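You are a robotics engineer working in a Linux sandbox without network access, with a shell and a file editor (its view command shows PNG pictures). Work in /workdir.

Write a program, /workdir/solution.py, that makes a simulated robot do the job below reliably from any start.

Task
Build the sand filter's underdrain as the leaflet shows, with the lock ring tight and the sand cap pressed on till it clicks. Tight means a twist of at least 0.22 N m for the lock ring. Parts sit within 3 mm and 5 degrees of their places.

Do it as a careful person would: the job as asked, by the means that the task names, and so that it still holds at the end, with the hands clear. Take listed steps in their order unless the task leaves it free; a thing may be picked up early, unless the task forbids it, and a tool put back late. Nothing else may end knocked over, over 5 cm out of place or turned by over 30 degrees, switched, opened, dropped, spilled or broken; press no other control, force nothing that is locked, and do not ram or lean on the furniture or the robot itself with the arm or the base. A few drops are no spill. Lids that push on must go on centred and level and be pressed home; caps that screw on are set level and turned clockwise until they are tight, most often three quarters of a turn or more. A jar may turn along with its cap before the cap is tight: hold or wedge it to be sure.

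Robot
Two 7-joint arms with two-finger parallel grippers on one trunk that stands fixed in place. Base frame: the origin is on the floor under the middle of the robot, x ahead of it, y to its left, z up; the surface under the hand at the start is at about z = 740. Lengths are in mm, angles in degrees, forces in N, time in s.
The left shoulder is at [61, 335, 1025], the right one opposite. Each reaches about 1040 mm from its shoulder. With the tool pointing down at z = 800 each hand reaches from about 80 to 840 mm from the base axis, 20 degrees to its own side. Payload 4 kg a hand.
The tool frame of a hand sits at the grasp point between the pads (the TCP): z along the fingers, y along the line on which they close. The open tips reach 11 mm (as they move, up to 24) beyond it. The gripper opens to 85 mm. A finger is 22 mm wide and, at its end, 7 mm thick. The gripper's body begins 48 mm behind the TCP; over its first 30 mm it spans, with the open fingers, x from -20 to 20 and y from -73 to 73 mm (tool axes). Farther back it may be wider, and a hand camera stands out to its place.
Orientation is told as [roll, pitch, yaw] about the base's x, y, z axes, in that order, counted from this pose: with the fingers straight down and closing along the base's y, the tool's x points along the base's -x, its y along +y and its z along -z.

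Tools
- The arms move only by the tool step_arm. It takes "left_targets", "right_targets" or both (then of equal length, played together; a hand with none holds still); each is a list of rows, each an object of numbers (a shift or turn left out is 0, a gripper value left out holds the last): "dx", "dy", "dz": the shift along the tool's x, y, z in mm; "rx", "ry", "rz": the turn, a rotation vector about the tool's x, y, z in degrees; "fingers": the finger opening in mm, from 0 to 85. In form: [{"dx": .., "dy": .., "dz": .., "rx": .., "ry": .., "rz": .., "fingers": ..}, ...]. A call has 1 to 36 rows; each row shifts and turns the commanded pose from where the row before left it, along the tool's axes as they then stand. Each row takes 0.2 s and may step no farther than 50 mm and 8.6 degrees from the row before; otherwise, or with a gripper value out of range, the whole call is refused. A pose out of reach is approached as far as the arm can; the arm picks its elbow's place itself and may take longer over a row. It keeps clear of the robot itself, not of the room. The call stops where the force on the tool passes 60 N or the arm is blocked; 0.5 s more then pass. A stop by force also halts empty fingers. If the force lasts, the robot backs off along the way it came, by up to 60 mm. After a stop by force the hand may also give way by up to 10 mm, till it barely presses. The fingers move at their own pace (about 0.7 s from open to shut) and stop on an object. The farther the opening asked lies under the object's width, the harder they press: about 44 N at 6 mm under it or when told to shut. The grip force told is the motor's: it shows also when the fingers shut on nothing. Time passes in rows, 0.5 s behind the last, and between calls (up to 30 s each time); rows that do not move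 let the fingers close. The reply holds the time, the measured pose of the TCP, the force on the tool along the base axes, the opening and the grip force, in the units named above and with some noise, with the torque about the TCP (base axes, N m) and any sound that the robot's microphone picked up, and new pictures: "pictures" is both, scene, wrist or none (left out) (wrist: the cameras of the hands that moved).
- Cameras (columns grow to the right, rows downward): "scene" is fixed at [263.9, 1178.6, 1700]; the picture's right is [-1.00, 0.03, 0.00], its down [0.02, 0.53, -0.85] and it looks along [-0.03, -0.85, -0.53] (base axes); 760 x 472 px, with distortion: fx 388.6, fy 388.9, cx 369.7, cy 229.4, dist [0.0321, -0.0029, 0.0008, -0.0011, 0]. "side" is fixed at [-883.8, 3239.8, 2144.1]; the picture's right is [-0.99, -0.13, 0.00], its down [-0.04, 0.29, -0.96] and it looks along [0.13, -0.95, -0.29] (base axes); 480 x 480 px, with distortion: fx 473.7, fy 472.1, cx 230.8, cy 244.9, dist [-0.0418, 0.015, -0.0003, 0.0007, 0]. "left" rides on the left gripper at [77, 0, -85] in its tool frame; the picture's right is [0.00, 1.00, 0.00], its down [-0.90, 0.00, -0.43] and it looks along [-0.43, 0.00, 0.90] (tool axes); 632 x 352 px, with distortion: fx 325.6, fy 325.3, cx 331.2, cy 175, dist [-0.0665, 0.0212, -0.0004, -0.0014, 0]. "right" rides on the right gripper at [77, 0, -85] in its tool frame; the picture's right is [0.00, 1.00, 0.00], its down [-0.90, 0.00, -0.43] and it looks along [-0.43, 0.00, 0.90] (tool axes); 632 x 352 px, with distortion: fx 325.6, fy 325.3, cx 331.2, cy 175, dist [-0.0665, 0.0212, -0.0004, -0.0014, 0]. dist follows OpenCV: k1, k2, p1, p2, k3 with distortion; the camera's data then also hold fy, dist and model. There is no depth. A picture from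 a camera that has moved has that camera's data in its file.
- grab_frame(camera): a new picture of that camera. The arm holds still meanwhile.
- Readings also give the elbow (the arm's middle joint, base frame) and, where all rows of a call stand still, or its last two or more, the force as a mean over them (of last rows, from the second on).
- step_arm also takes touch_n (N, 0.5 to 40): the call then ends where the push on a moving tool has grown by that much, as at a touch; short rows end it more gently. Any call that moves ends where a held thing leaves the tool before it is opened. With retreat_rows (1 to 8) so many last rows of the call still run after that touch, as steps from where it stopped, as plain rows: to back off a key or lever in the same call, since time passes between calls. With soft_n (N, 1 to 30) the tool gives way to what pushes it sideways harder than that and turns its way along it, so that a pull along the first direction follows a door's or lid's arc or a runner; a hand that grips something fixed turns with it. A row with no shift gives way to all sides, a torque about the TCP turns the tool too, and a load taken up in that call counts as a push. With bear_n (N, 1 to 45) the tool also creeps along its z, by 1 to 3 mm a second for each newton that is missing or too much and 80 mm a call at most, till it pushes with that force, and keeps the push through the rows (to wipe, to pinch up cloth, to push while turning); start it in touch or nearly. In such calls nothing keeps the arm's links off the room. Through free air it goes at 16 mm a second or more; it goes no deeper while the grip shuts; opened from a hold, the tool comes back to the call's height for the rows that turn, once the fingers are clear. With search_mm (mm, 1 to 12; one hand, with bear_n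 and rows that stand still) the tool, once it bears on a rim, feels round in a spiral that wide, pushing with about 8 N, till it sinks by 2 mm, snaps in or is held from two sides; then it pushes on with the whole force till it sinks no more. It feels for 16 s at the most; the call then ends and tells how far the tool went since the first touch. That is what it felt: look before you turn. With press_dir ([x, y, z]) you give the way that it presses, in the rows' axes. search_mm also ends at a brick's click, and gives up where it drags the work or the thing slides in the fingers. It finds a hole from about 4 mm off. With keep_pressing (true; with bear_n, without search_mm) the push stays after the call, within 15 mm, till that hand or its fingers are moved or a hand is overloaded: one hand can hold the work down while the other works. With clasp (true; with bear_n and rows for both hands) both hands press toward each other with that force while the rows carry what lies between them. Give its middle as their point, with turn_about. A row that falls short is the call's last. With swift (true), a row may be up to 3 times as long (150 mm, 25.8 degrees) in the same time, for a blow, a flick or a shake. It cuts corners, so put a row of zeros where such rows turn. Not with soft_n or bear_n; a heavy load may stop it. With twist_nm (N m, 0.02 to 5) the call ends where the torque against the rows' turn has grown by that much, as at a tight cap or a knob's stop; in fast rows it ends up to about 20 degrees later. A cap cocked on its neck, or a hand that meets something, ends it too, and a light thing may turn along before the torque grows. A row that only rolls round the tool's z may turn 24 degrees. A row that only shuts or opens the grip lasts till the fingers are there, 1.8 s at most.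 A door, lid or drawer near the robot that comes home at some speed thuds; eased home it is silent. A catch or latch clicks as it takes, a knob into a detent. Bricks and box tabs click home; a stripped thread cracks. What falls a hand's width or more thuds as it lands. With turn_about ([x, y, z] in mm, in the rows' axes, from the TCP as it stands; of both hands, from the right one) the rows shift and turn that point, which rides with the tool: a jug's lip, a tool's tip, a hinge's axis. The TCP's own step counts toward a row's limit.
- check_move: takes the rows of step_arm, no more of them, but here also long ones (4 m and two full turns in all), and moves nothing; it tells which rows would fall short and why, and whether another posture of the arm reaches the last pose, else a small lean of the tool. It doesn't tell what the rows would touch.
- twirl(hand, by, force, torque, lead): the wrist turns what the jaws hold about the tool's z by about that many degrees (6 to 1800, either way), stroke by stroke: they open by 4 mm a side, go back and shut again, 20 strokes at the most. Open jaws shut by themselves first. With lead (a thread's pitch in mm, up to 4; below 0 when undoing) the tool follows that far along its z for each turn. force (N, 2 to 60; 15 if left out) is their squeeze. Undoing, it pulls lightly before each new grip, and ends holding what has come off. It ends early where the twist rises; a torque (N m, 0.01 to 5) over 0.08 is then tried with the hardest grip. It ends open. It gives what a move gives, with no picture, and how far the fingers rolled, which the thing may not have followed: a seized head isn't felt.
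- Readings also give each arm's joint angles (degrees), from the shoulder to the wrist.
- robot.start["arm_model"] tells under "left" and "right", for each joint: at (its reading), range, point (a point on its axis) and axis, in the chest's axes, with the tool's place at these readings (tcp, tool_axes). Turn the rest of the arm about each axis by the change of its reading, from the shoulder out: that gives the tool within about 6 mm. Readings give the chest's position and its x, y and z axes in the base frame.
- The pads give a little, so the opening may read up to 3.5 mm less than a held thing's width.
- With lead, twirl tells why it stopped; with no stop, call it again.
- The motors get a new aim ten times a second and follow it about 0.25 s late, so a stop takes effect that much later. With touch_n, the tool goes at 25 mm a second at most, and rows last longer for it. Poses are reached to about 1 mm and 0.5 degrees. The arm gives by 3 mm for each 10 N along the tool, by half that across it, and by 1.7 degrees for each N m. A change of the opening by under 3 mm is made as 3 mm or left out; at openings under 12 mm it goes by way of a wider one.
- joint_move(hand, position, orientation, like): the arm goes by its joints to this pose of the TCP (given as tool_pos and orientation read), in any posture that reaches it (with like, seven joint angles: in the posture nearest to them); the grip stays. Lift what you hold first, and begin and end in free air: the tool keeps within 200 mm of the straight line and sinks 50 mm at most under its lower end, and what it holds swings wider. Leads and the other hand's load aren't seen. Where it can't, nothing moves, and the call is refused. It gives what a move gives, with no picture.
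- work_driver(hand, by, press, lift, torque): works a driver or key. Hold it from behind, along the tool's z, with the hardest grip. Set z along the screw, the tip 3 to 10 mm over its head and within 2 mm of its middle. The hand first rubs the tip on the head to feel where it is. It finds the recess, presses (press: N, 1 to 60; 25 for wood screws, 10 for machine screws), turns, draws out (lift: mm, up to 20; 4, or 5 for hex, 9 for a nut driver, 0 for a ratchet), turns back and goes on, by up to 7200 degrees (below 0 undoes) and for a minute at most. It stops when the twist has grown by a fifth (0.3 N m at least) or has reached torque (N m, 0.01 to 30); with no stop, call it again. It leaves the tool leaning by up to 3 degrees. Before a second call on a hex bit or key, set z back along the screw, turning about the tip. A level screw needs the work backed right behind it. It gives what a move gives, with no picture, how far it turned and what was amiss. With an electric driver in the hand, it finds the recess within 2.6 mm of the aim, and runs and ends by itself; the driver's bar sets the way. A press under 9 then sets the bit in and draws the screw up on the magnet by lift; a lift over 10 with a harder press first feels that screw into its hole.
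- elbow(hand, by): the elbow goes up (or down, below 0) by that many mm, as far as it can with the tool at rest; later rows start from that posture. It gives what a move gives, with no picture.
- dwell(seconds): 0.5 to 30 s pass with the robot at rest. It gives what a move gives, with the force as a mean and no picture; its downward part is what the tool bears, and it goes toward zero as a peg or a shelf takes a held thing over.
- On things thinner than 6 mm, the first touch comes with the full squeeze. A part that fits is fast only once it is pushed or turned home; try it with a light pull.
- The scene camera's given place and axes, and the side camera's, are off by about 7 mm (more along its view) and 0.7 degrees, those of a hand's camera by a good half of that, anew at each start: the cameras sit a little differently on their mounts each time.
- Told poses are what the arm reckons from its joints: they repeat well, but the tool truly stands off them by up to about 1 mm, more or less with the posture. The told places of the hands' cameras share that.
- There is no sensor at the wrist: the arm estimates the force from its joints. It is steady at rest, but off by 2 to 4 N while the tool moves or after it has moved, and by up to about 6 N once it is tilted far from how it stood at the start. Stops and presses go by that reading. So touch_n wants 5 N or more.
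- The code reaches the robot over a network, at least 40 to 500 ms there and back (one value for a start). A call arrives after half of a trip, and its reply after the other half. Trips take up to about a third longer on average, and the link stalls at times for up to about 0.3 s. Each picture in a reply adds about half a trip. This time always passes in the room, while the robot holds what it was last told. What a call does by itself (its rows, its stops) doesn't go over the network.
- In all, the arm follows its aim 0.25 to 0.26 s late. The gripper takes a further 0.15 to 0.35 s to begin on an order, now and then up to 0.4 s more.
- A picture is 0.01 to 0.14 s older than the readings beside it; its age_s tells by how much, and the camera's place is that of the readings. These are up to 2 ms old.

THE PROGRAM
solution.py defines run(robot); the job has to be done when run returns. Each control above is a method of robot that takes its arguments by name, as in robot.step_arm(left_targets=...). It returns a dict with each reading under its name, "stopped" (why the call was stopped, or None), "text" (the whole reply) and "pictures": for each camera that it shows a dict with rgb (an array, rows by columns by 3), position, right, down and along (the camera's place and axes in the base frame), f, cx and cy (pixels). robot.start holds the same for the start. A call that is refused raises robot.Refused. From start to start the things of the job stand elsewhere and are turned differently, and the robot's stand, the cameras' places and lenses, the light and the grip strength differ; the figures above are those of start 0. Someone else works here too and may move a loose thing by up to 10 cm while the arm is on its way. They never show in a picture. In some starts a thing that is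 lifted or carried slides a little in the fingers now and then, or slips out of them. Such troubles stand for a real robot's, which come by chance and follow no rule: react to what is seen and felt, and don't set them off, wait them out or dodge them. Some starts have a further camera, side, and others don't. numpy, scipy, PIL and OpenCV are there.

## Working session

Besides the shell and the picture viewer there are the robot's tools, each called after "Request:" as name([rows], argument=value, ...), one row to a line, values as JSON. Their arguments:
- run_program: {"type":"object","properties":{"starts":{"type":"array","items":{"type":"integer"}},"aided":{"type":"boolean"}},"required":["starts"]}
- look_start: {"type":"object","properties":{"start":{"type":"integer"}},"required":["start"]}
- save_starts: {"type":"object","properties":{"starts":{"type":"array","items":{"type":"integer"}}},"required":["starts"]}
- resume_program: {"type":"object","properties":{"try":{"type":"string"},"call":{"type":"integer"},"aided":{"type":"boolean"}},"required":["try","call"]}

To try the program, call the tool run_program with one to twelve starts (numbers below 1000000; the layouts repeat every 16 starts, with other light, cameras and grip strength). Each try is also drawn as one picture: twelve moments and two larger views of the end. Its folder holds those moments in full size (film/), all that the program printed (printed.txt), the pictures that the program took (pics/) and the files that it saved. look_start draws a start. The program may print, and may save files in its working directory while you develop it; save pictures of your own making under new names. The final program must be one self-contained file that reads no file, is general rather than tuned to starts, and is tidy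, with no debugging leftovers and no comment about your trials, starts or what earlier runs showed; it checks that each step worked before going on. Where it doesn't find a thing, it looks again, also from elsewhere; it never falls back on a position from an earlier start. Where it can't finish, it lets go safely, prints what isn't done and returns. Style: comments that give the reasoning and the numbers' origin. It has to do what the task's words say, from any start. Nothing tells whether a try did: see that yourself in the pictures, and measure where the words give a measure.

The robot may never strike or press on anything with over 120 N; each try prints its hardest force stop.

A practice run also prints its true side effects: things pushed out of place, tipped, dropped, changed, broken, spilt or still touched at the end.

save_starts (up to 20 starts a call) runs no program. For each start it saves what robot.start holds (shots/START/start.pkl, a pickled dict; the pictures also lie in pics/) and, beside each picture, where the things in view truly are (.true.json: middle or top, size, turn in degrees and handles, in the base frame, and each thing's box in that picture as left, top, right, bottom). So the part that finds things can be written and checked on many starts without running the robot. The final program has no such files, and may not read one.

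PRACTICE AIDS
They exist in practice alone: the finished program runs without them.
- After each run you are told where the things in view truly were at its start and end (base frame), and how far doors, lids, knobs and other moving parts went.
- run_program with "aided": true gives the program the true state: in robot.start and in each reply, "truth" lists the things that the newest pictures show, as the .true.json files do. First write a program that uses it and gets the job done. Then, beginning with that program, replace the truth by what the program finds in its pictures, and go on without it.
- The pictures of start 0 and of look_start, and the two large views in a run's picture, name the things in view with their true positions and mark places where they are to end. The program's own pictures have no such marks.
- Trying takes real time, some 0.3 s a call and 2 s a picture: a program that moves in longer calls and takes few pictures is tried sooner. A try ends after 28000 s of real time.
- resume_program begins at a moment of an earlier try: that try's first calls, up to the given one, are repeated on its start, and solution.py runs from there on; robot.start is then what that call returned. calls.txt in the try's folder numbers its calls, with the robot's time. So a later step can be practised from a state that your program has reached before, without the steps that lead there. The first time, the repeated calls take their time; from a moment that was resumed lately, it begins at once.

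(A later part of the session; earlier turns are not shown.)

```bash
cd /workdir && cat src/70_hands.py
```

```text
# ---------------------------------------------------------------------------
# Moving about, finding things, picking them up and setting them down.
# ---------------------------------------------------------------------------

PIPE_SLIDE = 43                                 # how far the pipe can slide down before it leaves the finger tips


class Hands:
    """Both arms, of which one works at a time."""

    def __init__(self, robot):
        self.robot = robot
        self.arms = self.left, self.right = Arm(robot, "left"), Arm(robot, "right")
        self.world = World()
        self.working = None
        self.misses = []                        # grasps that didn't work
        self.searches = 0
        self.prepared = False

    def other(self, arm):
        return self.left if arm is self.right else self.right

    def travel(self, arm, target, fingers=None, but=()):
        """Take the hand to a pose by the lowest way that clears everything."""
        other = self.other(arm)
        points = np.vstack([self.world.obstacles(but=(arm.held, *but)), carry(other.tool, box_cloud(hand_boxes(other.opening)))])
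        opening = max(arm.opening, fingers or 0)

        def gap_at(p):
            low = lowest(hand_boxes(opening), p)
            if arm.held is not None:
                low = min(low, carry(p @ arm.grip, arm.held.kind.cloud)[:, 2].min())
            return min(clearance(arm, p, opening, points), low - self.world.table)

        # Things are known to a few mm, so 20 is ample; near its ends a way can't be clearer than they are.
        wanted = np.clip(min(gap_at(arm.aim), gap_at(target)) - 1, 0.5, 20)
        # The pipe may hang lower than it was taken, so it is lifted before it goes across.
        least = (max if arm.held is not None and arm.held.kind is PIPE else min)(arm.aim[2, 3], target[2, 3])
        for other_way in (False, True):
            best = (-np.inf, None)
            for height in np.arange(least, max(1130, least + 1, arm.aim[2, 3] + 1), 25):
                route = arm.route(target, height, other_way)
                halves = [blend(a, b, 0.5) for a, b in zip([arm.aim] + route, route)]
                gap = min(map(gap_at, route + halves))
                if gap >= best[0]:
                    best = gap, route
                if gap >= wanted:
                    break
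            stop = arm.follow(best[1] + [target], fingers)
            if stop:
                raise Setback("%s hand: %s" % (arm.side, stop))
            if arm.is_at(target, 5, 3):
                return
            arm.raise_elbow()
        raise Setback("the %s hand can't get there" % arm.side)

    def park(self, arm):
        """Out of the other arm's way and above the leaflet's height."""
        place = np.array([440, arm.sign * 540, self.world.table + 330])
        if norm(arm.aim[:3, 3] - place) > 10:
            yaw = lean_and_yaw(arm.aim[:3, :3])[1]
            turned = [pose(place, tool_axes(yaw + d)) for d in (0, 30, -30, 60, -60)]
            self.travel(arm, next(p for p in turned if abs(arm.twist(p)) < 155))
        if arm.flipped:
            arm.unflip()
        arm.raise_elbow()

    def overview(self, arm, shift=0.0, spin=0.0):
        """Pictures of this arm's half of the table, from higher than anything on it.

        The last looks straight down before the leaflet, against which white parts don't show from the front."""
        pictures = []
        for x, y, yaw, pitch in ((500, 60, 0, -8), (460, 250, 40, 6), (400, 470, 60, 12), (540, 400, 40, -10),
                                 (490, 110, 160, 3), (770, 200, 180, 25)):
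            place = pose((x + shift, arm.sign * (y + shift), self.world.table + 360), tool_axes(arm.sign * (yaw + spin), pitch))
            self.travel(arm, arm.within_reach(place), fingers=85)
            pictures.append(arm.look())
        return pictures

    def survey(self):
        pictures = {}
        self.park(self.right)
        for arm in self.arms:
            pictures[arm] = self.overview(arm)
            self.park(arm)
        everything = pictures[self.left] + pictures[self.right]
        self.world.map_table(everything)
        self.world.map_leaflet(everything)
        for picture in everything:
            self.world.observe(picture)
        return pictures

    def calibrate(self, arm, pictures):
        """Look at a cluster of parts from all round, leaning both ways, and solve for the camera's mount."""
        parts = [t.middle for t in self.world.others(None) if t.kind in PARTS and t.kind is not PIPE]
        points = self.world.obstacles()
        spots = [np.array([x, arm.sign * y, self.world.table]) for x in range(420, 621, 40) for y in range(60, 341, 40)]
        spots.sort(key=lambda s: -sum(np.exp(-(norm(p - s) / 150) ** 2) for p in parts))
        for spot in spots[:12:4]:
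            for twist, pitch in ((140, 0), (85, -28), (30, 20), (-30, -25), (-85, 20), (-140, -5)):
                yaw = heading(spot - arm.shoulder) + 180 - twist
                for distance in range(130, 331, 25):
                    view = backed(pose(spot, tool_axes(yaw, pitch)), distance)
                    if arm.reaches(view) and clearance(arm, view, 85, points) >= 35:
                        self.travel(arm, view, fingers=85)
                        pictures.append(arm.look())
                        break
            if self.world.calibrate(arm, pictures):
                return self.park(arm)
        raise Setback("the %s camera's mount couldn't be measured" % arm.side)

    def prepare(self):
        pictures = self.survey()
        for arm in self.arms:
            self.calibrate(arm, pictures[arm])
        everything = pictures[self.left][:6] + pictures[self.right][:6]
        self.world.border = None
        self.world.map_table(everything)
        self.world.map_leaflet(everything)
        for arm in self.arms:
            for picture in pictures[arm]:
                self.world.observe(picture)
        self.prepared = True

    def use(self, arm):
        if self.working not in (None, arm):
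            self.park(self.working)
        self.working = arm
        self.world.set_table(arm.table)
        return arm

    def look(self, arm):
        picture = arm.look()
        self.world.observe(picture, skip=[arm.held])
        return picture

    def best_grasp(self, thing, grasps, arms=None, max_lean=np.inf):
        """The least awkward of these grasps that is in reach and clear of the other things, or None."""
        points = self.world.obstacles(but=[thing])
        best = None
        for lean, tool, width in sorted(grasps(thing, self.world.table), key=lambda grasp: grasp[0]):
            for arm in (arms or self.arms) if lean <= max_lean and (best is None or 2 * lean < best.cost) else ():
                twist, way = abs(arm.twist(tool)), (tool, backed(tool, 35), viewpoint(tool))
                if twist > 160 or not all(map(arm.reaches, way)) or headroom(arm, tool, width + 16) < 7:
                    continue
                cost = 2 * lean + 0.02 * twist + 0.2 * max(twist - 120, 0) + 6 * (arm is not self.working)
                cost += 15 * sum(miss.arm is arm and alike(miss.tool, tool, 20, 40) for miss in self.misses)
                for play in (16, 8):            # how much wider than the thing the fingers come down
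                    if best is None or cost < best.cost:
                        gap = min(clearance(arm, p, width + play, points) for p in way)
                        total = cost + (16 - play) + 3 * max(12 - gap, 0)
                        if gap > 2 and (best is None or total < best.cost):
                            best = Grasp(total, arm, tool, width, width + play)
        return best

    def any_grasp(self, thing):
        return thing.ready(self.world.table) and self.best_grasp(thing, usual_grasps) or self.best_grasp(thing, odd_grasps)

    @staticmethod
    def come_down(arm, tool):
        """Bring the open fingers round a thing, the last 45 mm along their own line."""
        if arm.follow(straight(arm.aim, backed(tool, 45)) + straight(backed(tool, 45), tool, 15), touch_n=8):
            raise Setback("the fingers met something on their way down")
        if not arm.is_at(tool, 1.0, 1.0):
            arm.settle(tool, 0.8)

    def pick(self, thing, grasp):
        arm, kind = self.use(grasp.arm), thing.kind
        planned, relative = thing.pose, inverse(thing.pose) @ grasp.tool
        log('PICK', kind.name, thing.middle, arm.side, 'cost', grasp.cost, 'rpy', np.round(to_rpy(grasp.tool[:3, :3])), 'twist', arm.twist(grasp.tool)) #D
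        self.misses.append(grasp)               # until it has worked
        self.travel(arm, viewpoint(grasp.tool), fingers=grasp.opening)
        arm.raise_elbow()
        if thing not in self.world.observe(arm.look()):
            thing.doubt = max(thing.doubt, 30.0)
        if thing.doubt or not alike(planned, thing.pose, 10, 10):
            raise Setback("the %s isn't where it was" % kind.name)
        tool = thing.pose @ relative
        self.come_down(arm, tool)
        # It may have been moved while the hand came down. This slanting view is less exact than
        # the one from above, so it serves as the reference for later views of the held thing.
        fit = refine([arm.look()], kind, thing.pose, (4, 2, 4, 0.3, 6, 2), arm.tool[:3, :3], self.world.others(thing))
        log('   at grasp', fit.support, fit.share, 'shift', (carry(fit.pose, kind.middle) - thing.middle) @ arm.tool[:3, :3], turn_vector(fit.pose[:3, :3] @ thing.pose[:3, :3].T) @ arm.tool[:3, :3], 'in tool', (inverse(arm.tool) @ thing.pose)[:3, 3], 'q', arm.joints) #D
        if fit.support < 0.55 or norm(carry(fit.pose, kind.middle) - thing.middle) > 4:
            raise Setback("the %s isn't between the fingers" % kind.name)
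        arm.bias = inverse(arm.tool) @ fit.pose @ inverse(thing.pose) @ arm.tool
        arm.set_fingers(grasp.width - 11)
        log('   closed', arm.opening, arm.reply[arm.side + '_finger_force'], arm.force) #D
        if not grasp.width - 6 < arm.opening < grasp.width + 2:
            raise Setback("the fingers didn't close on the %s" % kind.name)
        arm.hold(thing, thing.pose)
        arm.pinched = arm.opening
        self.expect(arm.nudge(Z * 25))
        self.misses.pop()
        return arm

    @staticmethod
    def expect(stop):
        if stop:
            raise Setback(stop)

    def check_grip(self, arm, picture):
        """See how the held thing sits now. Between flat pads it can only slide, or turn about the closing line."""
        thing, axes = arm.held, arm.tool[:3, :3]
        pinch = arm.tool @ pose(Z * (tip_reach(arm.opening) - 8))

        def fit_from(*motion):
            start = moved(arm.tool @ arm.bias @ arm.grip, pinch, np.array(motion))
            fit = refine([picture], thing.kind, start, (4, 1, 4, 0.3, 6, 0.3), axes)
            return fit._replace(pose=arm.tool @ inverse(arm.tool @ arm.bias) @ fit.pose)

        fit = fit_from(0, 0, 0, 0, 0, 0)
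        if fit.support < 0.9:
            down = unit(-axes[2] * (1, 0, 1))
            slides = range(0, PIPE_SLIDE if thing.kind is PIPE else 10, 3)
            tried = [fit_from(*down * slide, 0, swivel, 0) for slide in slides for swivel in range(-15, 16, 5)]
            fit = max(tried, key=lambda f: f.support - 0.002 * norm(f.pose[:3, 3] - thing.pose[:3, 3]))
        d = inverse(arm.tool) @ fit.pose @ inverse(arm.grip) #D
        log('   grip', arm.grip[:3, 3], 'free', fit.support, fit.share, (carry(fit.pose, thing.kind.middle) - thing.middle) @ axes, turn_vector(d[:3, :3]), arm.opening) #D
        if fit.support < 0.5:
            raise Setback("the %s isn't in the fingers as it was taken" % thing.kind.name)
        arm.hold(thing, fit.pose)

    def lower(self, arm, depth, touch=7):
        """Go down until the load is taken or depth is passed. Returns how far the tool got."""
        start = arm.tool[2, 3]
        stop = arm.nudge(-Z * depth, step=4, touch_n=touch)
        if stop and "changed by as much" not in stop:
            raise Setback(stop)
        return start - arm.tool[2, 3]

    def let_go(self, arm):
        thing, arm.held = arm.held, None
        arm.set_fingers(arm.opening + (8 if thing.kind.aside else 14))
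        self.expect(arm.follow(straight(arm.aim, backed(arm.aim, 45), 15)
                               + straight(backed(arm.aim, 45), arm.within_reach(viewpoint(arm.aim)))))

    def set_down(self, arm, at):
        thing, depth = arm.held, 150
        above = shifted(at, Z * (PIPE_SLIDE + 7 if thing.kind is PIPE else 25))
        self.travel(arm, above @ inverse(arm.grip))
        with suppress(Setback):                 # if it isn't seen how it is held, touch alone has to tell
            self.check_grip(arm, self.look(arm))
            depth = 32
        if thing_clearance(thing.kind, at, self.world.obstacles(but=[thing])) < 4:
            raise Setback("the place for the %s is taken" % thing.kind.name)
        if thing.kind is PIPE:                  # it topples from 8 degrees on
            self.expect(arm.go(shifted(at, Z * 25) @ inverse(arm.grip)))
        pads = lowest(hand_boxes(arm.opening)[:2], arm.tool) - self.world.table
        got = self.lower(arm, min(depth, pads + 1, headroom(arm, arm.tool, arm.opening + 14) - 5))
        log('   set down', got, thing.pose[:3, 3], 'wanted', at[:3, 3], 'tilt', thing.tilt) #D
        thing.settle(self.world.table)
        self.let_go(arm)
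        self.look(arm)

    def drag(self, thing):
        """Where no grasp has room, the shut fingers stand in the thing's hole or on its top, and draw it clear."""
        world, points = self.world, self.world.obstacles(but=[thing])
        ways = [level(a) * 60 for a in range(0, 360, 15) if world.room_on_table(thing.middle + level(a) * 60) > thing.kind.size]
        way = max(ways, key=lambda w: sum(thing_clearance(thing.kind, shifted(thing.pose, w * s), points) for s in (0.2, 0.5, 1)),
                  default=np.zeros(3))
        point = np.append(thing.middle[:2], thing.cloud[:, 2].max() + tip_reach(0))
        tools = [(arm, pose(point, tool_axes(yaw))) for arm in self.arms for yaw in range(0, 360, 30)]
        gap, arm, tool = max(((min(clearance(arm, shifted(tool, s), 0, points, 15) for s in (-Z * 8, way)) - abs(arm.twist(tool)) / 99, arm, tool)
                              for arm, tool in tools if arm.reaches(tool) and arm.reaches(shifted(tool, way))),
                             key=lambda option: option[0], default=(-1, None, None))
        log('DRAG', thing.kind.name, thing.middle, way, gap) #D
        if gap < 0:
            raise Setback("the fingers can't get at the %s" % thing.kind.name)
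        self.travel(self.use(arm), backed(tool, 20), fingers=0)
        depth = lowest(hand_boxes(0), arm.tool) - world.table - 4
        if self.lower(arm, depth) < depth - 2:
            arm.nudge(-Z * 2.5)                 # about 6 N, for the tips to take it along
        arm.nudge(way, step=8)
        thing.pose, thing.doubt = shifted(thing.pose, way), 60.0
        self.expect(arm.nudge(Z * 60))

    def withdraw(self, arm):
        """Take stock of what a hand holds after a setback, and draw it back till it is clear of everything."""
        arm.rest()
        thing = arm.held
        if thing is not None and arm.opening < arm.pinched - 5:
            print("The %s slipped out of the fingers." % thing.kind.name)
            arm.held, thing.doubt = None, 100.0
            thing.settle(self.world.table)
        elif thing is None and arm.opening > 3 and arm.squeeze > 3:
            arm.set_fingers(arm.opening + 14)
        points = self.world.obstacles(but=[arm.held])
        way = -arm.aim[:3, 2] if arm.held is None else Z
        clear = [d for d in range(0, 151, 10) if clearance(arm, shifted(arm.aim, way * d), arm.opening, points) > 12]
        distance = max(min(clear, default=150), self.world.table + 70 - arm.aim[2, 3])
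        if distance > 0:
            arm.go(arm.within_reach(shifted(arm.aim, way * distance), lean=0), 15)

    def look_round(self, thing):
        """Three pictures of the place where a thing was last seen."""
        arm = self.use(min(self.arms, key=lambda a: abs(norm((thing.middle - a.shoulder)[:2]) - 450) + 150 * (a is not self.working)))
        toward, middle, pictures = heading(thing.middle - arm.shoulder), thing.middle, []
        up = max(self.world.table + 290 - middle[2], 150)
        for twist in np.copysign(110, arm.twist(arm.tool)) * np.array([1, 0, -1]) + wrap(self.searches * 23, 60):
            axes = tool_axes(toward + 180 - twist)
            self.travel(arm, arm.within_reach(pose(middle + up * (Z + axes[:, 0] / 4), axes)), fingers=85)
            pictures.append(self.look(arm))
        return pictures

    def search(self):
        """Look for what is missing: first round where it was last seen, then over the whole table."""
        for thing in self.world.things:
            if thing.doubt:
                self.world.locate(thing, self.look_round(thing))
        self.searches += 1                      # each search looks from other places
        for arm in self.arms:
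            if self.world.missing():
                pictures = self.overview(self.use(arm), wrap(self.searches * 47, 120), self.searches * 17 % 40)
                for picture in pictures:
                    self.world.observe(picture)
                for thing in self.world.things:
                    if thing.doubt:
                        self.world.locate(thing, pictures)
        if self.world.missing():
            raise Setback("not found: " + ", ".join(kind.name for kind in self.world.missing()))
```

```bash
cd /workdir && cat src/30_parts.py src/50_arm.py
```

```text
# ---------------------------------------------------------------------------
# The parts. Sizes were measured in close pictures. Each has its axis along z;
# z = 0 is the face that goes on first, for a lateral its middle (knob at -50).
# ---------------------------------------------------------------------------

def hub_mesh():
    """A dish with eight notches, 15 wide and chamfered, round a threaded spigot."""
    solids = [lathe([(0, 0), (45, 0), (45, 7), (40, 7), (40, 4), (0, 4)], 48),
              lathe([(0, 4), (16.2, 4), (16.5, 40), (16.5, 61), (16, 64), (14.05, 64), (0, 5)], 32)]
    for notch in range(0, 360, 45):
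        corners = []
        for z, half_gap in ((5, 7.5), (21.4, 7.5), (24.3, 9.2)):
            for radius, steps in ((44.9, 4), (40, 2)):
                gap = np.degrees(np.arcsin(half_gap / radius))
                corners += [radius * level(notch + a) + z * Z for a in np.linspace(gap, 45 - gap, steps)]
        solids.append(hull(corners))
    return Mesh(*solids)


def lateral_mesh():
    """Knob, neck, slotted tube and two octagons, 28 across their flats."""
    corner = 14 / np.cos(np.pi / 8)
    return Mesh(rod(9.25, -50, -46), rod(7, -46.5, -38), rod(corner, -38.3, -32, 8),
                rod(12.3, -32.5, 43), rod(corner, 42.5, 50, 8))


def leaflet_mesh():
    """An A3 board leaning back on a stand; the origin is the middle of its lower edge."""
    board = [(x + back, y, z) for x, z in ((0, 1), (139, 263)) for y in (-210, 210) for back in (0, 3)]
    stand = [(x, y, z) for x, z in ((6, 0), (193, 0), (193, 4), (125, 225)) for y in (-205, 205)]
    return Mesh(hull(board), hull(stand))


class Kind:
    """A sort of thing.

    tilts: the angles of its axis from upright at which it can rest, the usual one first.
    pinches: widths at which the pads can take it, each with the z at which they do; the usual one first.
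    tips: how far down it the finger tips go when it stands upright.
    seat: its height over the table when it is built in.
    aside: how far its axis lies off the fingers' middle, if it is taken by its wall."""

    def __init__(self, name, colour, mesh, tilts, period=0, pinches=((0, 0),), tips=0.0, seat=0.0, aside=0.0):
        self.name, self.colour, self.mesh, self.tilts = name, colour, mesh, tilts
        self.pinches, self.width, self.tips, self.seat, self.aside = pinches, pinches[0][0], tips, seat, aside
        self.period = period                    # degrees after which it looks the same; 0 if round
        low, high = mesh.points.min(0), mesh.points.max(0)
        self.middle = (low + high) / 2
        self.length = high[2] - low[2]
        self.radius = float(np.hypot(mesh.points[:, 0], mesh.points[:, 1]).max())
        self.size = float(np.linalg.norm(mesh.points - self.middle, axis=1).max())
        self.cloud = mesh.cloud(12 if self.size > 100 else 5)

    def laid(self, place, rotation):
        """Its pose with its middle over place, and its lowest point at place's height."""
        position = place - rotation @ self.middle
        position[2] = place[2] - (self.mesh.points @ rotation[2]).min()
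        return pose(position, rotation)

    def resting(self, place, tilt, yaw):
        return self.laid(place, turn(Z * yaw) @ turn(Y * tilt))


def ring(*profile, sides=40):
    return Mesh(lathe(profile, sides))


WHITE, GREY, BLACK, RED, ORANGE, YELLOW, GREEN, BLUE, TEAL, HIDDEN = range(10)
HUB = Kind("filter hub", BLACK, hub_mesh(), (0, 180, 119), 45, [(32.5, 48)], tips=36)
LATERAL = Kind("slotted lateral", WHITE, lateral_mesh(), (90, 180), 45, [(24.6, z) for z in (0, -18, 15, 29)])
COVER = Kind("hub cover", GREY, ring(
    (17.5, 0), (44.3, 0), (44.3, 3.2), (25.8, 5.5), (25.8, 13.5), (17.5, 13.5)),
    (0, 180), pinches=[(51.6, 11)], tips=6.3, seat=24.3)
SEAL = Kind("sealing ring", RED, ring((17.5, 0), (25, 0), (25, 7.5), (17.5, 7.5)),
            (0, 90), pinches=[(11, 6.5)], tips=1.5, seat=38, aside=19.1)
LOCK = Kind("lock ring", BLUE, ring((17.4, 0), (27.8, 0), (27.8, 16), (17.4, 16)),
            (0, 90), pinches=[(55.6, 8)], tips=3, seat=46)
PIPE = Kind("standpipe", WHITE, ring(
    (10, 0), (12, 0), (12.5, 1.5), (12.5, 112.4), (15.4, 112.4), (16.5, 113.6), (16.5, 116.4), (12.5, 116.4),
    (12.5, 173.6), (11.4, 175), (10, 175), sides=32),
    (0, 88, 180), pinches=[(25, z) for z in (90, 60, 140)], tips=132, seat=34)
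BASKET = Kind("diffuser basket", BLACK, ring(
    (13.3, 0), (19, 0), (19, 3), (27.5, 22), (28.6, 22), (28.6, 32), (25.2, 32), (25.2, 22), (16.5, 3), (13.3, 3)),
    (0, 180, 69, 90), pinches=[(57.2, 27), (57.2, 24)], tips=16, seat=149)
SHIELD = Kind("diffuser shield", GREEN, ring((13.2, 0), (29, 0), (29, 2), (17.7, 4), (17.7, 12), (13.2, 12)),
              (0, 180), pinches=[(35.4, 9), (58, 1)], tips=4.8, seat=181)
CAP = Kind("sand cap", ORANGE, ring(
    (13, 0), (16.5, 0), (16.5, 16), (6.4, 22.8), (0, 22.8), (0, 14), (13, 14), sides=32),
    (0, 90, 146, 180), pinches=[(33, 8)], tips=3, seat=197.5)
HOLDER = Kind("pipe holder", YELLOW, ring((0, 0), (36, 0), (36, 5), (20, 5), (20, 26), (14, 26), (14, 5), (0, 5)), (0,))
LEAFLET = Kind("leaflet", WHITE, leaflet_mesh(), (0,), 360)
MOUTH = Kind("spigot's mouth", BLACK, Mesh(rod(14.05, 63.9, 64, 64)), (0,))
PARTS = (HUB, LATERAL, COVER, SEAL, LOCK, PIPE, BASKET, SHIELD, CAP)      # in the leaflet's order


class Thing:
    """A thing on the table, as last seen."""

    def __init__(self, kind, at):
        self.kind, self.pose = kind, at
        self.built_in = False
        self.doubt = 0.0                        # how far it may lie from its pose

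    @property
    def middle(self):
        return carry(self.pose, self.kind.middle)

    @property
    def axis(self):
        return self.pose[:3, 2]

    @property
    def cloud(self):
        return carry(self.pose, self.kind.cloud)

    @property
    def tilt(self):
        return angle_between(self.axis, Z)

    @property
    def yaw(self):
        return heading(self.axis if self.tilt > 20 else self.pose[:3, 0])

    def ready(self, table, angle=1.0, height=0.5):
        """Whether it rests on the table in its usual way."""
        return (abs(self.tilt - self.kind.tilts[0]) < angle
                and abs(carry(self.pose, self.kind.mesh.points)[:, 2].min() - table) < height)

    def settle(self, table):
        self.pose = self.kind.resting(np.append(self.middle[:2], table), self.kind.tilts[0], self.yaw)


# ---------------------------------------------------------------------------
# The arms.
# ---------------------------------------------------------------------------

# From the arm model: upper arm 421 and forearm 314 long, the wrist 310 behind the TCP.
UPPER_ARM, FOREARM, HAND = 421.0, 314.0, 310.0
# Shoulder-to-wrist distances that keep the elbow about 5 degrees off its stop and 25 off straight.
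NEAREST, FARTHEST = 262.0, 718.0
# With the upper arm upright, the first and third joints share one axis and drift against
# each other till one meets its end. So on its ways it is kept leaning forward by this much.
LEAN = 12.0
TABLE = 740.0                                   # as the task gives it


class Setback(Exception):
    """A step didn't work; it may work when tried again."""


def hand_boxes(opening):
    """Boxes (low and high corner, tool frame) round pads, links, body, wrist, camera, plug and wrist housing."""
    tip, y = tip_reach(opening), opening / 2
    links = min(y + 40, 74)
    return np.array([
        [(-11, y, tip - 38), (11, y + 13, tip)], [(-11, -y - 13, tip - 38), (11, -y, tip)],
        [(-20, -links, -95), (20, links, tip - 38)], [(-40, -40, -150), (40, 40, -80)],
        [(-48, -48, -HAND - 50), (48, 48, -150)], [(35, -17, -115), (97, 17, -78)],
        [(-60, -22, -120), (-35, 22, -80)], [(35, -48, -172), (84, 48, -128)]], float)


def box_cloud(boxes, spacing=20):
    """Points throughout these boxes, their corners among them."""
    grids = [np.meshgrid(*(np.linspace(a, b, int((b - a) / spacing) + 2) for a, b in box.T)) for box in boxes]
    return np.vstack([np.stack(grid, -1).reshape(-1, 3) for grid in grids])


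def gap_to_boxes(boxes, points):
    if not len(points):
        return np.inf
    outside = np.maximum(np.maximum(boxes[:, None, 0] - points, points - boxes[:, None, 1]), 0)
    return float(np.sqrt(np.min(np.sum(outside * outside, 2))))


def lowest(boxes, p):
    """The height of the lowest corner of boxes that are given in the frame p."""
    return p[2, 3] + (boxes * p[2, :3]).min(1).sum(1).min()


def tool_axes(yaw, pitch=0.0, roll=0.0):
    """Tool pointing down, then leaning about its x (roll) and about its closing line (pitch)."""
    return turn(Z * yaw) @ turn(X * roll) @ turn(Y * pitch) @ DOWN


def lean_and_yaw(rotation):
    """An orientation as a yaw and the turn vector that then leans the tool from straight down."""
    lean = swing(-Z, rotation[:, 2])
    return turn_vector(lean), heading(-(lean.T @ rotation)[:, 0])


def backed(p, distance):
    return shifted(p, -distance * p[:3, 2])


def straight(start, end, step=45.0):
    """Poses along a straight line, within a row's limits."""
    change = inverse(start) @ end
    n = int(max(norm(change[:3, 3]) / step, norm(turn_vector(change[:3, :3])) / 8.4)) + 1
    return [blend(start, end, (i + 1) / n) for i in range(n)]


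class Arm:
    """One arm with its gripper and camera."""

    def __init__(self, robot, side):
        self.robot, self.side = robot, side
        self.sign = 1 if side == "left" else -1
        self.shoulder = np.add(robot.start["chest position"], robot.start["arm_model"][side]["point"][1])
        self.mount, self.table = GIVEN_MOUNT, TABLE      # both are measured with this arm's camera
        self.held, self.grip = None, None       # the thing in the fingers, and its pose in the tool frame
        self.pinched = 0.0                      # the opening at which they stopped on it
        self.bias = np.eye(4)                   # how far off that thing's pose a fit from so near lands
        self.sounds = []                        # what the microphone picked up in this arm's calls
        self.read(robot.start)
        self.aim = self.tool                    # rows count from the commanded pose, not the measured one

    def read(self, reply):
        self.reply = reply
        self.sounds += re.findall(r"heard[^\n]*", reply.get("text", ""))
        self.tool = pose(reply[self.side + "_tool_pos"], from_rpy(*reply[self.side + "_orientation"]))
        self.opening = reply[self.side + "_opening"]
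        self.squeeze = reply[self.side + "_finger_force"]
        self.force = np.array(reply[self.side + "_force"])
        self.joints = reply[self.side + "_joint angles"]
        self.elbow = np.array(reply[self.side + "_elbow"])
        if self.held is not None:
            self.held.pose = self.tool @ self.grip

    def call(self, control, **arguments):
        """A control that moves this arm in its own way."""
        self.read(getattr(self.robot, control)(hand=self.side, **arguments))
        self.aim = self.tool
        return self.reply

    def follow(self, poses, fingers=None, **options):
        """Move through the poses, one a row. Returns why the arm stopped early, or None."""
        while poses:
            chunk, poses, rows = [self.aim] + poses[:36], poses[36:], []
            for before, after in zip(chunk, chunk[1:]):
                step = inverse(before) @ after
                rows.append(dict(zip(("dx", "dy", "dz", "rx", "ry", "rz"),
                                     map(float, (*step[:3, 3], *turn_vector(step[:3, :3]))))))
                if fingers is not None:
                    rows[-1]["fingers"] = float(np.clip(fingers, 0, 85))
            self.read(self.robot.step_arm(**{self.side + "_targets": rows}, **options))
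            # The tool rests within about 0.5 mm of the commanded pose, so each reading corrects the reckoning.
            self.aim = blend(chunk[-1], self.tool, 0.6)
            if self.reply["stopped"] or "bear_n" in options or not self.is_at(chunk[-1], 3, 2):
                self.aim = self.tool
            if self.reply["stopped"]:
                return self.reply["stopped"]
            if poses:                           # the next call starts from where the arm has really got
                poses = straight(self.aim, poses[0], 49) + poses[1:]
        return None

    def is_at(self, p, distance, angle):
        return alike(p, self.tool, distance, angle)

    def go(self, target, step=45.0, **options):
        return self.follow(straight(self.aim, target, step), **options)

    def nudge(self, shift, **options):
        """Shift the commanded pose, so that a correction made before is kept."""
        return self.go(shifted(self.aim, shift), **options)

    def roll(self, angle, step=24.0, lead=0.0, **options):
        """Turn about the tool's z, clockwise as seen from behind, and follow a thread of this lead."""
        turns = np.linspace(0, angle, int(abs(angle) / (step + 1e-6)) + 2)[1:]
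        return self.follow([self.aim @ pose(Z * lead * a / 360, turn(Z * a)) for a in turns], **options)

    def room_to_roll(self, way):
        """How far the tool can roll this way (1 or -1) while the last joint stays 25 degrees off its end."""
        return 150 - way * self.sign * self.joints[6]

    def settle(self, target, tolerance=0.4):
        """The joints stick by about 0.5 mm but read finely, so what is left over is moved again."""
        for _ in range(4):
            stop = self.go(target)
            error = target[:3, 3] - self.tool[:3, 3]
            log('     settle', error) #D
            if stop or norm(error * (1, 1, 0.5)) < tolerance:
                return stop
        return None

    def set_fingers(self, opening):
        """A row that only works the grip lasts till the fingers are there."""
        return self.follow([self.aim], fingers=opening)

    def hold(self, thing, at):
        """Note that a thing is held at about this pose. The pads keep its axis square to their closing line."""
        kind, grip = thing.kind, inverse(self.tool) @ at
        axis, middle = unit(grip[:3, 2] * (1, 0, 1)), carry(grip, kind.middle)
        if kind.period:
            axes = swing(grip[:3, 2], axis) @ grip[:3, :3]
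        else:                                   # a round thing's y is taken along the tool's
            axes = np.column_stack([np.cross(Y, axis), Y, axis])
        middle[1] = kind.aside
        self.held, self.grip = thing, pose(middle - axes @ kind.middle, axes)
        thing.pose = self.tool @ self.grip

    def look(self):
        data = self.robot.grab_frame(camera=self.side)["pictures"][self.side]
        return Picture(data, self.tool, self.opening, self.mount)

    def rest(self):
        """One still row, so that the arm has settled for a picture."""
        self.follow([self.aim])

    def wrist(self, p):
        return p[:3, 3] - HAND * p[:3, 2] - self.shoulder

    def forearm(self, p):
        """The forearm's direction at this pose, with the elbow up."""
        wrist = self.wrist(p)
        span, ahead = np.clip(norm(wrist), 120, UPPER_ARM + FOREARM - 1), unit(wrist)
        along = (UPPER_ARM ** 2 - FOREARM ** 2 + span ** 2) / (2 * span)
        elbow = along * ahead + np.sqrt(UPPER_ARM ** 2 - along ** 2) * unit(Z - ahead * ahead[2])
        return unit(wrist - elbow)

    def reaches(self, p, spare=0.0):
        """Within reach, with the wrist bent neither to its stop (117 degrees) nor straight."""
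        return (NEAREST + spare <= norm(self.wrist(p)) <= FARTHEST - spare
                and 14 < angle_between(self.forearm(p), p[:3, 2]) < 108)

    def twist(self, p):
        """The last joint's angle at this pose, counted about the tool's z. It ends at 175 either way."""
        bend_axis = np.cross(self.forearm(p), p[:3, 2])
        return heading(-(bend_axis @ p[:3, :3])[[1, 0]])

    def within_reach(self, p, lean=LEAN):
        """The pose, shifted level toward or away from the shoulder as far as reach and the upper arm's lean demand."""
        wrist, (ahead, up, _) = self.wrist(p), UPPER_ARM * level(90 - lean)
        out = norm(wrist[:2])
        low, high = (np.sqrt(max(limit ** 2 - wrist[2] ** 2, 0)) for limit in (NEAREST + 5, FARTHEST - 5))
        low = max(low, ahead + np.sqrt(max(FOREARM ** 2 - (wrist[2] - up) ** 2, 0)))
        return shifted(p, (np.clip(out, low, high) - out) * level(heading(wrist)))

    def sweep(self, start, end, other_way=False):
        """Poses from start (where the arm is now) to end, turning the way that the last joint has room for."""
        (lean_a, yaw_a), (lean_b, yaw_b) = lean_and_yaw(start[:3, :3]), lean_and_yaw(end[:3, :3])
        now, then = self.sign * self.joints[6], self.twist(end)
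        if abs(then) > 168 and now * then < 0:          # the elbow can lend the last few degrees
            then -= 360 * np.sign(then)
        unwind = now - then + wrap(heading(self.wrist(end)) - heading(self.wrist(start)))
        spin = unwind + wrap(yaw_b - yaw_a - unwind)
        if other_way:
            spin -= 360 * np.sign(spin)
        shift = end[:3, 3] - start[:3, 3]
        n = int(max(norm(shift) / 40, (abs(spin) + norm(lean_b - lean_a)) / 8.2)) + 1
        poses = [pose(start[:3, 3] + t * shift, turn(lean_a + t * (lean_b - lean_a)) @ tool_axes(yaw_a + t * spin))
                 for t in np.arange(1, n + 1) / n]
        between = [start] + [self.within_reach(p) for p in poses[:-1]] + [end]
        return [q for a, b in zip(between, between[1:]) for q in straight(a, b, 49)]

    def route(self, target, height, other_way=False):
        """Up to a height, across, and down to the target."""
        above = [self.within_reach(shifted(p, Z * (height - p[2, 3]))) if p[2, 3] < height - 1 else p
                 for p in (self.aim, target)]
        up = straight(self.aim, above[0]) if above[0] is not self.aim else []
        down = straight(above[1], target) if above[1] is not target else []
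        return up + self.sweep(*above, other_way) + down

    @property
    def flipped(self):
        """Whether the arm has got into the mirrored posture, where its first and third joints lie near their ends."""
        return self.joints[1] < 0 or abs(self.joints[2]) > 100

    def unflip(self):
        """Go by the joints to the same pose in the usual posture. The tool swings out, so it needs free air."""
        like = -self.sign * heading(self.wrist(self.tool)), 20, 0, 75, 0, 85, self.sign * self.twist(self.tool)
        self.call("joint_move", position=self.tool[:3, 3].tolist(), orientation=to_rpy(self.tool[:3, :3]), like=list(like))

    def raise_elbow(self):
        """The arm keeps whatever posture it drifts into, so the elbow is put back up now and then."""
        best = (self.wrist(self.tool) - FOREARM * self.forearm(self.tool) + self.shoulder)[2]
        if self.elbow[2] < best - 45 and not self.flipped:
            self.call("elbow", by=float(best - self.elbow[2]))
```

```bash
cd /workdir && cat src/40_vision.py
```

```text
# ---------------------------------------------------------------------------
# Seeing. Only the hand cameras are used: the fixed ones may stand metres away.
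# ---------------------------------------------------------------------------

# The hand camera's given place and axes (right, down, along) in the tool frame.
GIVEN_MOUNT = pose((77, 0, -85), turn(Y * -25.5) @ turn(Z * 90))


def tip_reach(opening):
    """How far the finger tips stand beyond the TCP: they swing on links 57 long (11 open, 24 shut)."""
    return np.sqrt(57.1 ** 2 - (opening / 2 - 4.9) ** 2) - 32.5


def finger_blocks(opening):
    """Corners of the convex blocks of both fingers that show in the hand's picture."""
    tip, y = tip_reach(opening), opening / 2
    blocks = [[(11, y, tip), (11, y + 7, tip), (11, y, tip - 38), (11, y + 7, tip - 38)],
              [(8, y + 7, tip - 6), (8, y + 13, tip - 6), (8, y + 7, tip - 38), (8, y + 15, tip - 38)],
              [(17, y + 1, tip - 37), (17, y + 14, tip - 37), (12, y + 34, tip - 45), (12, y + 45, -55), (20, y / 2, -55)]]
    return [np.array([(front * x, side * y, z) for x, y, z in block for front in (-1, 1)])
            for block in blocks for side in (-1, 1)]


def colour_classes(rgb):
    """Each pixel's colour class, and the table's brightness.

    Light and colour cast differ, so colours are taken as log ratios to the teal table's.
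    Each limit lies about midway between the two classes that it parts."""
    log = np.log(cv2.GaussianBlur(rgb, (0, 0), 0.9) + 6)
    red, blue, bright = log[..., 0] - log[..., 1], log[..., 2] - log[..., 1], log[..., 1]
    table = (red < -0.17) & (red > -0.55) & (np.abs(blue) < 0.14) & (bright > 4.1)
    base = (-0.36, -0.02, 4.75)
    if table.sum() > 3000:
        base = np.median(red[table]), np.median(blue[table]), np.percentile(bright[table], 60)
    red, blue, bright = red - base[0], blue - base[1], bright - base[2]
    classes = np.select(
        [(red < -0.3) & (bright > 0.15), blue > 0.25, (blue < -0.13) & (red < 0.03), (blue < -0.35) & (blue < -1.15 * red),
         (red > 0.55) & (blue < -0.4 * red), red > 0.6, (bright < -0.62) & (red > 0.12), bright < -1.05,
         (red > 0.18) & (blue > 0.022), red > 0.18],
        [HIDDEN, BLUE, GREEN, YELLOW, ORANGE, RED, BLACK, BLACK, GREY, WHITE], TEAL)      # the first is pool water
    return classes.astype(np.uint8), float(np.exp(base[2]))


class Picture:
    """A hand camera's picture with the pose of the tool that carried it."""

    def __init__(self, data, tool, opening, mount):
        self.data, self.tool = data, tool
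        self.lens = np.array([[data["f"], 0, data["cx"]], [0, data.get("fy", data["f"]), data["cy"]], [0, 0, 1]])
        self.dist = np.array(data.get("dist", np.zeros(5)), float)
        rgb = np.asarray(data["rgb"], np.float32)
        self.classes, brightness = colour_classes(rgb)
        self.rgb = cv2.GaussianBlur(rgb, (0, 0), 0.6) * (120 / brightness)
        self.height, self.width = self.classes.shape
        self.mount_at(mount)
        fingers = np.zeros_like(self.classes)
        for block in finger_blocks(opening):
            cv2.fillConvexPoly(fingers, cv2.convexHull(self.project(carry(tool, block)).astype(np.int32)), 1)
        # 4 mm of mounting error shifts the fingers by 11 px until the mount has been measured.
        margin = 27 if mount is GIVEN_MOUNT else 7
        self.classes[cv2.dilate(fingers, np.ones((margin, margin))) > 0] = HIDDEN

    def mount_at(self, mount):
        self.camera = self.tool @ mount
        self.eye = self.camera[:3, 3]

    def project(self, points):
        local = (points - self.eye) @ self.camera[:3, :3]
        # The lens formula holds inside the picture only, so what lies far outside is pinned there.
        x, y = np.clip(local[..., :2] / np.maximum(local[..., 2:], 1.0), -2, 2).T
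        k1, k2, p1, p2, k3 = self.dist
        rr = x * x + y * y
        gain = 1 + rr * (k1 + rr * (k2 + rr * k3))
        bent = np.array([x * gain + 2 * p1 * x * y + p2 * (rr + 2 * x * x),
                         y * gain + p1 * (rr + 2 * y * y) + 2 * p2 * x * y]).T
        return bent * np.diag(self.lens)[:2] + self.lens[:2, 2]

    def on_plane(self, pixels, point, normal=Z):
        """Where the rays through these pixels meet a plane."""
        flat = cv2.undistortPoints(np.array(pixels, float).reshape(-1, 1, 2), self.lens, self.dist)[:, 0]
        rays = np.column_stack([flat, np.ones(len(flat))]) @ self.camera[:3, :3].T
        return self.eye + rays * (np.dot(point - self.eye, normal) / (rays @ normal))[:, None]

    def class_at(self, pixels):
        u, v = np.round(pixels).astype(int).T
        inside = (u >= 2) & (v >= 2) & (u < self.width - 2) & (v < self.height - 2)
        return np.where(inside, self.classes[v * inside, u * inside], HIDDEN)

    def scale(self, point):
        """Pixels per mm at this point, or at each of these."""
        return self.lens[0, 0] / np.maximum((point - self.eye) @ self.camera[:3, 2], 30.0)

    def stencil(self, kind, at):
        """The thing's silhouette as a small mask, and that mask's upper left corner."""
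        pixels = self.project(carry(at, kind.mesh.points))
        corner = np.floor(pixels.min(0)).astype(int)
        mask = np.zeros((np.ceil(pixels.max(0)).astype(int) - corner + 1)[::-1], np.uint8)
        faces = kind.mesh.faces[kind.mesh.facing(carry(inverse(at), self.eye))]
        for face in ((pixels - corner) * 16).astype(np.int32)[faces]:
            cv2.fillConvexPoly(mask, face, 1, shift=4)
        return mask, corner

    def silhouette(self, kind, at):
        mask, corner = self.stencil(kind, at)
        return cut(mask, -corner, (self.height, self.width)) > 0

    def may_show(self, thing):
        return bool((self.class_at(self.project(thing.cloud[::5])) != HIDDEN).any())

    def edges(self, kind, at, reach, others=()):
        """Look for the thing's edges within reach pixels of where the pose puts them.

        For each edge point in view: the point, the pixels that it crosses its edge by per mm of shift, how far off
        the picture's edge lies, that edge's weight, how much edge the point stands for, and whether it is a contour."""
        eye = carry(inverse(at), self.eye)
        spacing = max(1.5, 3 / self.scale(carry(at, kind.middle)))
        points, along, contour = kind.mesh.outline(eye, spacing)
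        use = ~kind.mesh.hides(eye, points)
        total = max(np.sum(contour & use), 1)
        points, along = carry(at, points), along @ at[:3, :3].T
        pixels = self.project(points)
        across = (self.project(points + 0.05 * along) - pixels) @ [[0, 1], [-1, 0]]
        length = np.maximum(np.linalg.norm(across, axis=1), 1e-9)
        across /= length[:, None]
        use &= self.class_at(pixels) != HIDDEN
        for other in others:
            near = use & (distance_to_line(other.middle, self.eye, points) < other.kind.size)
            if near.any():
                back = inverse(other.pose)
                use[near] = ~other.kind.mesh.hides(carry(back, self.eye), carry(back, points[near]), 1.5)
        points, pixels, across, contour = points[use], pixels[use], across[use], contour[use]
        if not use.any():
            return Edges(points, points, *np.zeros((3, 0)), contour, 0.0)
        steps = np.arange(-reach - 1, reach + 1.1, 0.5)
        colours = 0
        for aside in (-1, 0, 1):                # three lines side by side, against the grain
            line = (pixels + aside * across @ [[0, 1], [-1, 0]])[:, None] + steps[:, None] * across[:, None]
            colours += cv2.remap(self.rgb, line.astype(np.float32), None, cv2.INTER_LINEAR,
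                                 borderMode=cv2.BORDER_REPLICATE) / 3
        slope = np.linalg.norm(colours[:, 2:] - colours[:, :-2], axis=2)
        before, here, after, steps = slope[:, :-2], slope[:, 1:-1], slope[:, 2:], steps[2:-2]
        merit = np.minimum(here, 18) * np.exp(-(steps / reach) ** 2) * ((here > before) & (here >= after))
        best = np.arange(len(merit)), merit.argmax(1)
        bend = np.minimum(before[best] - 2 * here[best] + after[best], -1e-6)
        offset = steps[best[1]] + np.clip(0.25 * (before[best] - after[best]) / bend, -0.25, 0.25)
        # Grain alone makes slopes of up to 3 grey levels a pixel; a clear edge makes 10 or more.
        weight = np.clip((here[best] - 3) / 7, 0, 1) * (merit[best] > 0)
        gain = np.column_stack([np.sum((self.project(points + 0.05 * e) - pixels) * across, 1) / 0.05 for e in (X, Y, Z)])
        span = 0.5 + 0.5 * length[use] / 0.05 / self.scale(carry(at, kind.middle))
        return Edges(points, gain, offset, weight, span, contour, contour.sum() / total)


Edges = namedtuple("Edges", "points gain offset weight span contour share")
# support: the part of the contour in view that lies on an edge; share: the part that is in view.
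Fit = namedtuple("Fit", "pose support share")


def cut(image, corner, shape, fill=0):
    """A window of an image that may reach over its border."""
    shift = np.array([[1, 0, -corner[0]], [0, 1, -corner[1]]], float)
    return cv2.warpAffine(image, shift, (int(shape[1]), int(shape[0])), flags=cv2.INTER_NEAREST, borderValue=fill)


def distance_to_line(point, start, ends):
    rays = ends - start
    along = np.clip(rays @ (point - start) / np.sum(rays * rays, 1), 0, 1)
    return np.linalg.norm(start + along[:, None] * rays - point, axis=1)


def motion_gain(edges, frame):
    """Pixels of edge shift for each mm along and each degree about the axes of a frame."""
    gain, arm = edges.gain @ frame[:3, :3], carry(inverse(frame), edges.points)
    return np.hstack([gain, np.radians(np.cross(arm, gain))])


def moved(p, frame, motion):
    return frame @ pose(motion[:3], turn(motion[3:])) @ inverse(frame) @ p


def robust(edges, reach):
    """Weights that let stray edges count little."""
    return edges.weight * edges.span * np.where(edges.contour, 1.0, 0.5) / (1 + (edges.offset / (0.3 * reach)) ** 2)


# How far a fit may move a thing, as shifts and turns; 0 holds it.
ON_TABLE = (20, 20, 0, 0, 0, 20)
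FREE = (10, 10, 10, 10, 10, 10)
PROPPED = (6, 6, 1.5, 5, 5, 5)                  # one picture tells little of the height
WIDE = (5, 4, 3, 2, 1.5, 1.5)                   # pixels searched in each round of a fit from a rough start


def refine(pictures, kind, at, freedom=ON_TABLE, axes=np.eye(3), others=(), reaches=(4, 3, 2, 1.5, 1.5)):
    """Move a thing until its edges lie on the pictures' edges."""
    freedom, total = np.array(freedom, float), np.zeros(6)
    if not kind.period:                         # a round thing's turn about its axis doesn't show
        freedom[3:] *= np.abs(at[:3, 2] @ axes) < 0.97
    for reach in reaches:
        frame = pose(carry(at, kind.middle), axes)
        found = [picture.edges(kind, at, reach, others) for picture in pictures]
        gain = np.vstack([motion_gain(e, frame) for e in found]) * freedom
        offset = np.concatenate([e.offset for e in found])
        # Neighbouring edge points err together, so each counts as a fifth of a measurement.
        weight = np.concatenate([robust(e, reach) for e in found]) * 0.2
        step = np.linalg.solve(gain.T @ (gain * weight[:, None]) + np.eye(6), gain.T @ (weight * offset) - total)
        total += step
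        at = moved(at, frame, step * freedom)
    return judge(pictures, kind, at, others)


def judge(pictures, kind, at, others=()):
    """How well the pictures bear out this pose. An edge counts within 1 px or 0.5 mm."""
    hits, count, share = 0.0, 0, 0.0
    for picture in pictures:
        e = picture.edges(kind, at, max(1.0, 0.5 * picture.scale(carry(at, kind.middle))) + 1, others)
        near = np.abs(e.offset) < np.maximum(1.0, 0.5 * picture.scale(e.points))
        hits += np.sum(np.minimum(2 * e.weight, 1) * e.span * e.contour * near)
        count += np.sum(e.span * e.contour)
        share = max(share, e.share)
    return Fit(at, hits / max(count, 1), share)


def evidence(picture, kind, taken=None):
    """What each pixel says for a thing covering it: its colour is for it, bare table against it."""
    votes = np.full(10, -0.3, np.float32)
    votes[TEAL], votes[HIDDEN] = -1, 0
    if kind.colour in (WHITE, GREY):
        votes[[WHITE, GREY, BLACK]] = 0.3, 0.3, 0       # these two hues lie close, and slots look black
    votes[kind.colour] = 1
    votes = votes[picture.classes]
    if kind is BASKET:                                  # the table shows between its slats
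        votes = cv2.morphologyEx(votes, cv2.MORPH_CLOSE, np.ones((11, 11)))
    if taken is not None:
        votes[taken] = np.minimum(votes[taken], -0.1).clip(-0.3)
    return votes


def slide(picture, kind, at, votes, window, normal=Z):
    """Shift a pose by up to window mm, square to normal, to where its silhouette gets the most votes."""
    middle = carry(at, kind.middle)
    mask, corner = picture.stencil(kind, at)
    pad = int(min(window * picture.scale(middle), 150)) + 1
    sums = cv2.matchTemplate(cut(votes, corner - pad, np.add(mask.shape, 2 * pad)), mask.astype(np.float32), cv2.TM_CCORR)
    v, u = np.indices(sums.shape) - pad
    best = np.argmax(sums - 0.02 * np.hypot(u, v))      # ties go to the smaller shift
    pixel = picture.project(middle[None]) + [u.flat[best], v.flat[best]]
    return sums.flat[best], shifted(at, picture.on_plane(pixel, middle, normal)[0] - middle)


def coverage(picture, kind, at, votes):
    """The votes under a silhouette: their sum, and their mean over what is in view."""
    under = picture.silhouette(kind, at) & (picture.classes != HIDDEN)
    total = float(votes[under].sum())
    return total, total / max(under.sum(), 1)


def explain(picture, kinds, blob, taken, table, others=()):
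    """The kind and resting pose that best account for a patch of colour: (merit, kind, fit) or None."""
    v, u = np.nonzero(blob)
    inner = np.argmin((u - u.mean()) ** 2 + (v - v.mean()) ** 2)
    pixel = (u.mean(), v.mean()) if len(kinds) == 1 else (u[inner], v[inner])
    trials = []
    for kind in kinds:
        votes = evidence(picture, kind, taken)
        for tilt in kind.tilts:
            lift = carry(kind.resting(np.zeros(3), tilt, 0), kind.middle)[2]
            place = picture.on_plane(pixel, Z * (table + lift))[0] - Z * lift
            if np.dot(place - picture.eye, picture.camera[:3, 2]) < 60 + lift:
                continue
            if tilt % 180:
                yaws = range(0, 360, 12 if kind.size > 45 else 30)
            else:
                yaws = range(0, max(kind.period, 1), 9)
            tried = [slide(picture, kind, kind.resting(place, tilt, yaw), votes, kind.size) for yaw in yaws]
            tried.sort(key=lambda t: -t[0])
            # The silhouette's shape changes with its place, so the best ones are slid once more.
            trials += [(*slide(picture, kind, at, votes, 8), kind, tilt, votes) for _, at in tried[:3]]
    trials.sort(key=lambda t: -t[0])
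    best = None
    for total, at, kind, tilt, votes in trials[:7]:
        if total < max(0.6 * trials[0][0], 30):
            break
        fit = refine([picture], kind, at, others=others)
        total, mean = coverage(picture, kind, fit.pose, votes)
        merit = total * fit.support * (1.0 if tilt == kind.tilts[0] else 0.85)
        if mean > 0.35 and fit.support > 0.55 and fit.share > 0.3 and (best is None or merit > best[0]):
            best = merit, kind, fit
    return best


def blobs(picture, colours, taken, table):
    """Unexplained patches of these colours, largest first. Plank joints and fringes are too thin to count."""
    mask = (np.isin(picture.classes, colours) & ~taken).astype(np.uint8)
    count, labels, stats, centres = cv2.connectedComponentsWithStats(cv2.morphologyEx(mask, cv2.MORPH_OPEN, np.ones((3, 3))))
    for i in np.argsort(-stats[1:, cv2.CC_STAT_AREA]) + 1:
        place = picture.on_plane(centres[i], Z * table)[0]
        if stats[i, cv2.CC_STAT_AREA] > max(40, 150 * picture.scale(place) ** 2):      # 150 mm2: a quarter of the cap
            yield labels == i


def grow(mask, pixels):
    return cv2.dilate(mask.astype(np.uint8), np.ones((2 * pixels + 1, 2 * pixels + 1))) > 0


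def detect(picture, kinds, taken, table, others=()):
    """Things of these kinds that rest on the table outside the taken pixels: a list of (kind, fit)."""
    found, taken, others = [], taken.copy(), list(others)
    for colours in ((RED,), (ORANGE,), (YELLOW,), (GREEN,), (BLUE,), (BLACK,), (WHITE, GREY)):
        matching = [kind for kind in kinds if kind.colour in colours]
        failed = np.zeros_like(taken)
        for _ in range(14 if matching else 0):
            blob = next(blobs(picture, colours, taken | failed, table), None)
            if blob is None:
                break
            best = explain(picture, matching, blob, taken, table, others)
            outline = None if best is None else grow(picture.silhouette(best[1], best[2].pose), 2)
            if best is None or not (outline & blob).any():
                failed |= blob
            if best is not None:
                found.append(best[1:])
                others.append(Thing(best[1], best[2].pose))
                taken |= outline
    return found


def hues(kind):
    return (WHITE, GREY) if kind.colour in (WHITE, GREY) else (kind.colour,)


def sightings(pictures, kind, takens, table):
    """Points where patches of the kind's colour in these pictures lie on one another's rays, likeliest first."""
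    masks = [cv2.GaussianBlur((np.isin(p.classes, hues(kind)) & ~taken).astype(np.float32), (0, 0), 9)
             for p, taken in zip(pictures, takens)]
    found = []
    for picture, taken in zip(pictures, takens):
        for blob in islice(blobs(picture, hues(kind), taken, table), 3):
            pixel = np.mean(np.nonzero(blob), 1)[::-1]
            ray = np.vstack([picture.on_plane(pixel, Z * (table + height)) for height in range(5, 230, 5)])
            votes = sum(cv2.remap(mask, p.project(ray)[None].astype(np.float32), None, cv2.INTER_LINEAR)[0]
                        for p, mask in zip(pictures, masks))
            found.append((votes.max(), ray[votes.argmax()]))
    return [point for _, point in sorted(found, key=lambda f: -f[0])]


def look_alikes(pictures, kind, fit, others):
    """Fits that this one may be mistaken for: end over end, or slid along where its edges have caught on slots."""
    changes = product((180, 0), (0, -4, 4, -8, 8)) if fit.support < 0.85 else [(180, 0)]
    starts = (fit.pose @ pose(kind.middle + Z * along, turn(X * over)) @ pose(-kind.middle) for over, along in changes)
    fits = [refine(pictures, kind, start, FREE, others=others, reaches=WIDE) for start in starts]
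    return [f for f in fits if Thing(kind, f.pose).tilt < max(kind.tilts) + 45]


def fit_anyhow(pictures, kind, point, takens, others):
    """Fits of a thing near a point, with its axis any way, in pictures from different sides."""
    votes = [evidence(picture, kind, taken) for picture, taken in zip(pictures, takens)]
    step, trials = 12 if kind.size > 45 else 20, []
    for tilt in np.linspace(0, max(kind.tilts), max(kind.tilts) // step + 1):
        for yaw in np.linspace(0, 360, int(360 / step * np.sin(np.radians(tilt))) + 1, endpoint=False):
            axes = turn(Z * yaw) @ turn(Y * tilt)
            at = pose(point - axes @ kind.middle, axes)
            totals, slid = zip(*(slide(p, kind, at, v, kind.size) for p, v in zip(pictures, votes)))
            # Each picture puts the middle on a ray; it is taken to lie where the rays come nearest.
            middles = [carry(s, kind.middle) for s in slid]
            across = [np.eye(3) - np.outer(r, r) for r in (unit(m - p.eye) for m, p in zip(middles, pictures))]
            shift = np.linalg.solve(sum(across) + 0.01 * np.eye(3), sum(a @ (m - point) for a, m in zip(across, middles)))
            trials.append((sum(totals), shifted(at, shift)))
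    poses = [at for _, at in sorted(trials, key=lambda t: -t[0])[:40]]
    poses.sort(key=lambda at: -sum(coverage(p, kind, at, v)[0] for p, v in zip(pictures, votes)))
    fits = [refine(pictures, kind, at, FREE, others=others, reaches=WIDE) for at in poses[:8]]
    for _ in range(2):
        fits += look_alikes(pictures, kind, max(fits, key=lambda f: f.support), others)
    return [f for f in fits if f.share > 0.35 and np.mean([coverage(p, kind, f.pose, v)[1] for p, v in zip(pictures, votes)]) > 0.1]


def off_table(picture):
    """Pixels beyond the table top, which is convex: floor and pool are no parts."""
    teal = cv2.morphologyEx((picture.classes == TEAL).astype(np.uint8), cv2.MORPH_OPEN, np.ones((7, 7)))
    top = np.zeros_like(teal)
    if teal.any():
        cv2.fillConvexPoly(top, cv2.convexHull(cv2.findNonZero(teal)), 1)
    return top == 0
```

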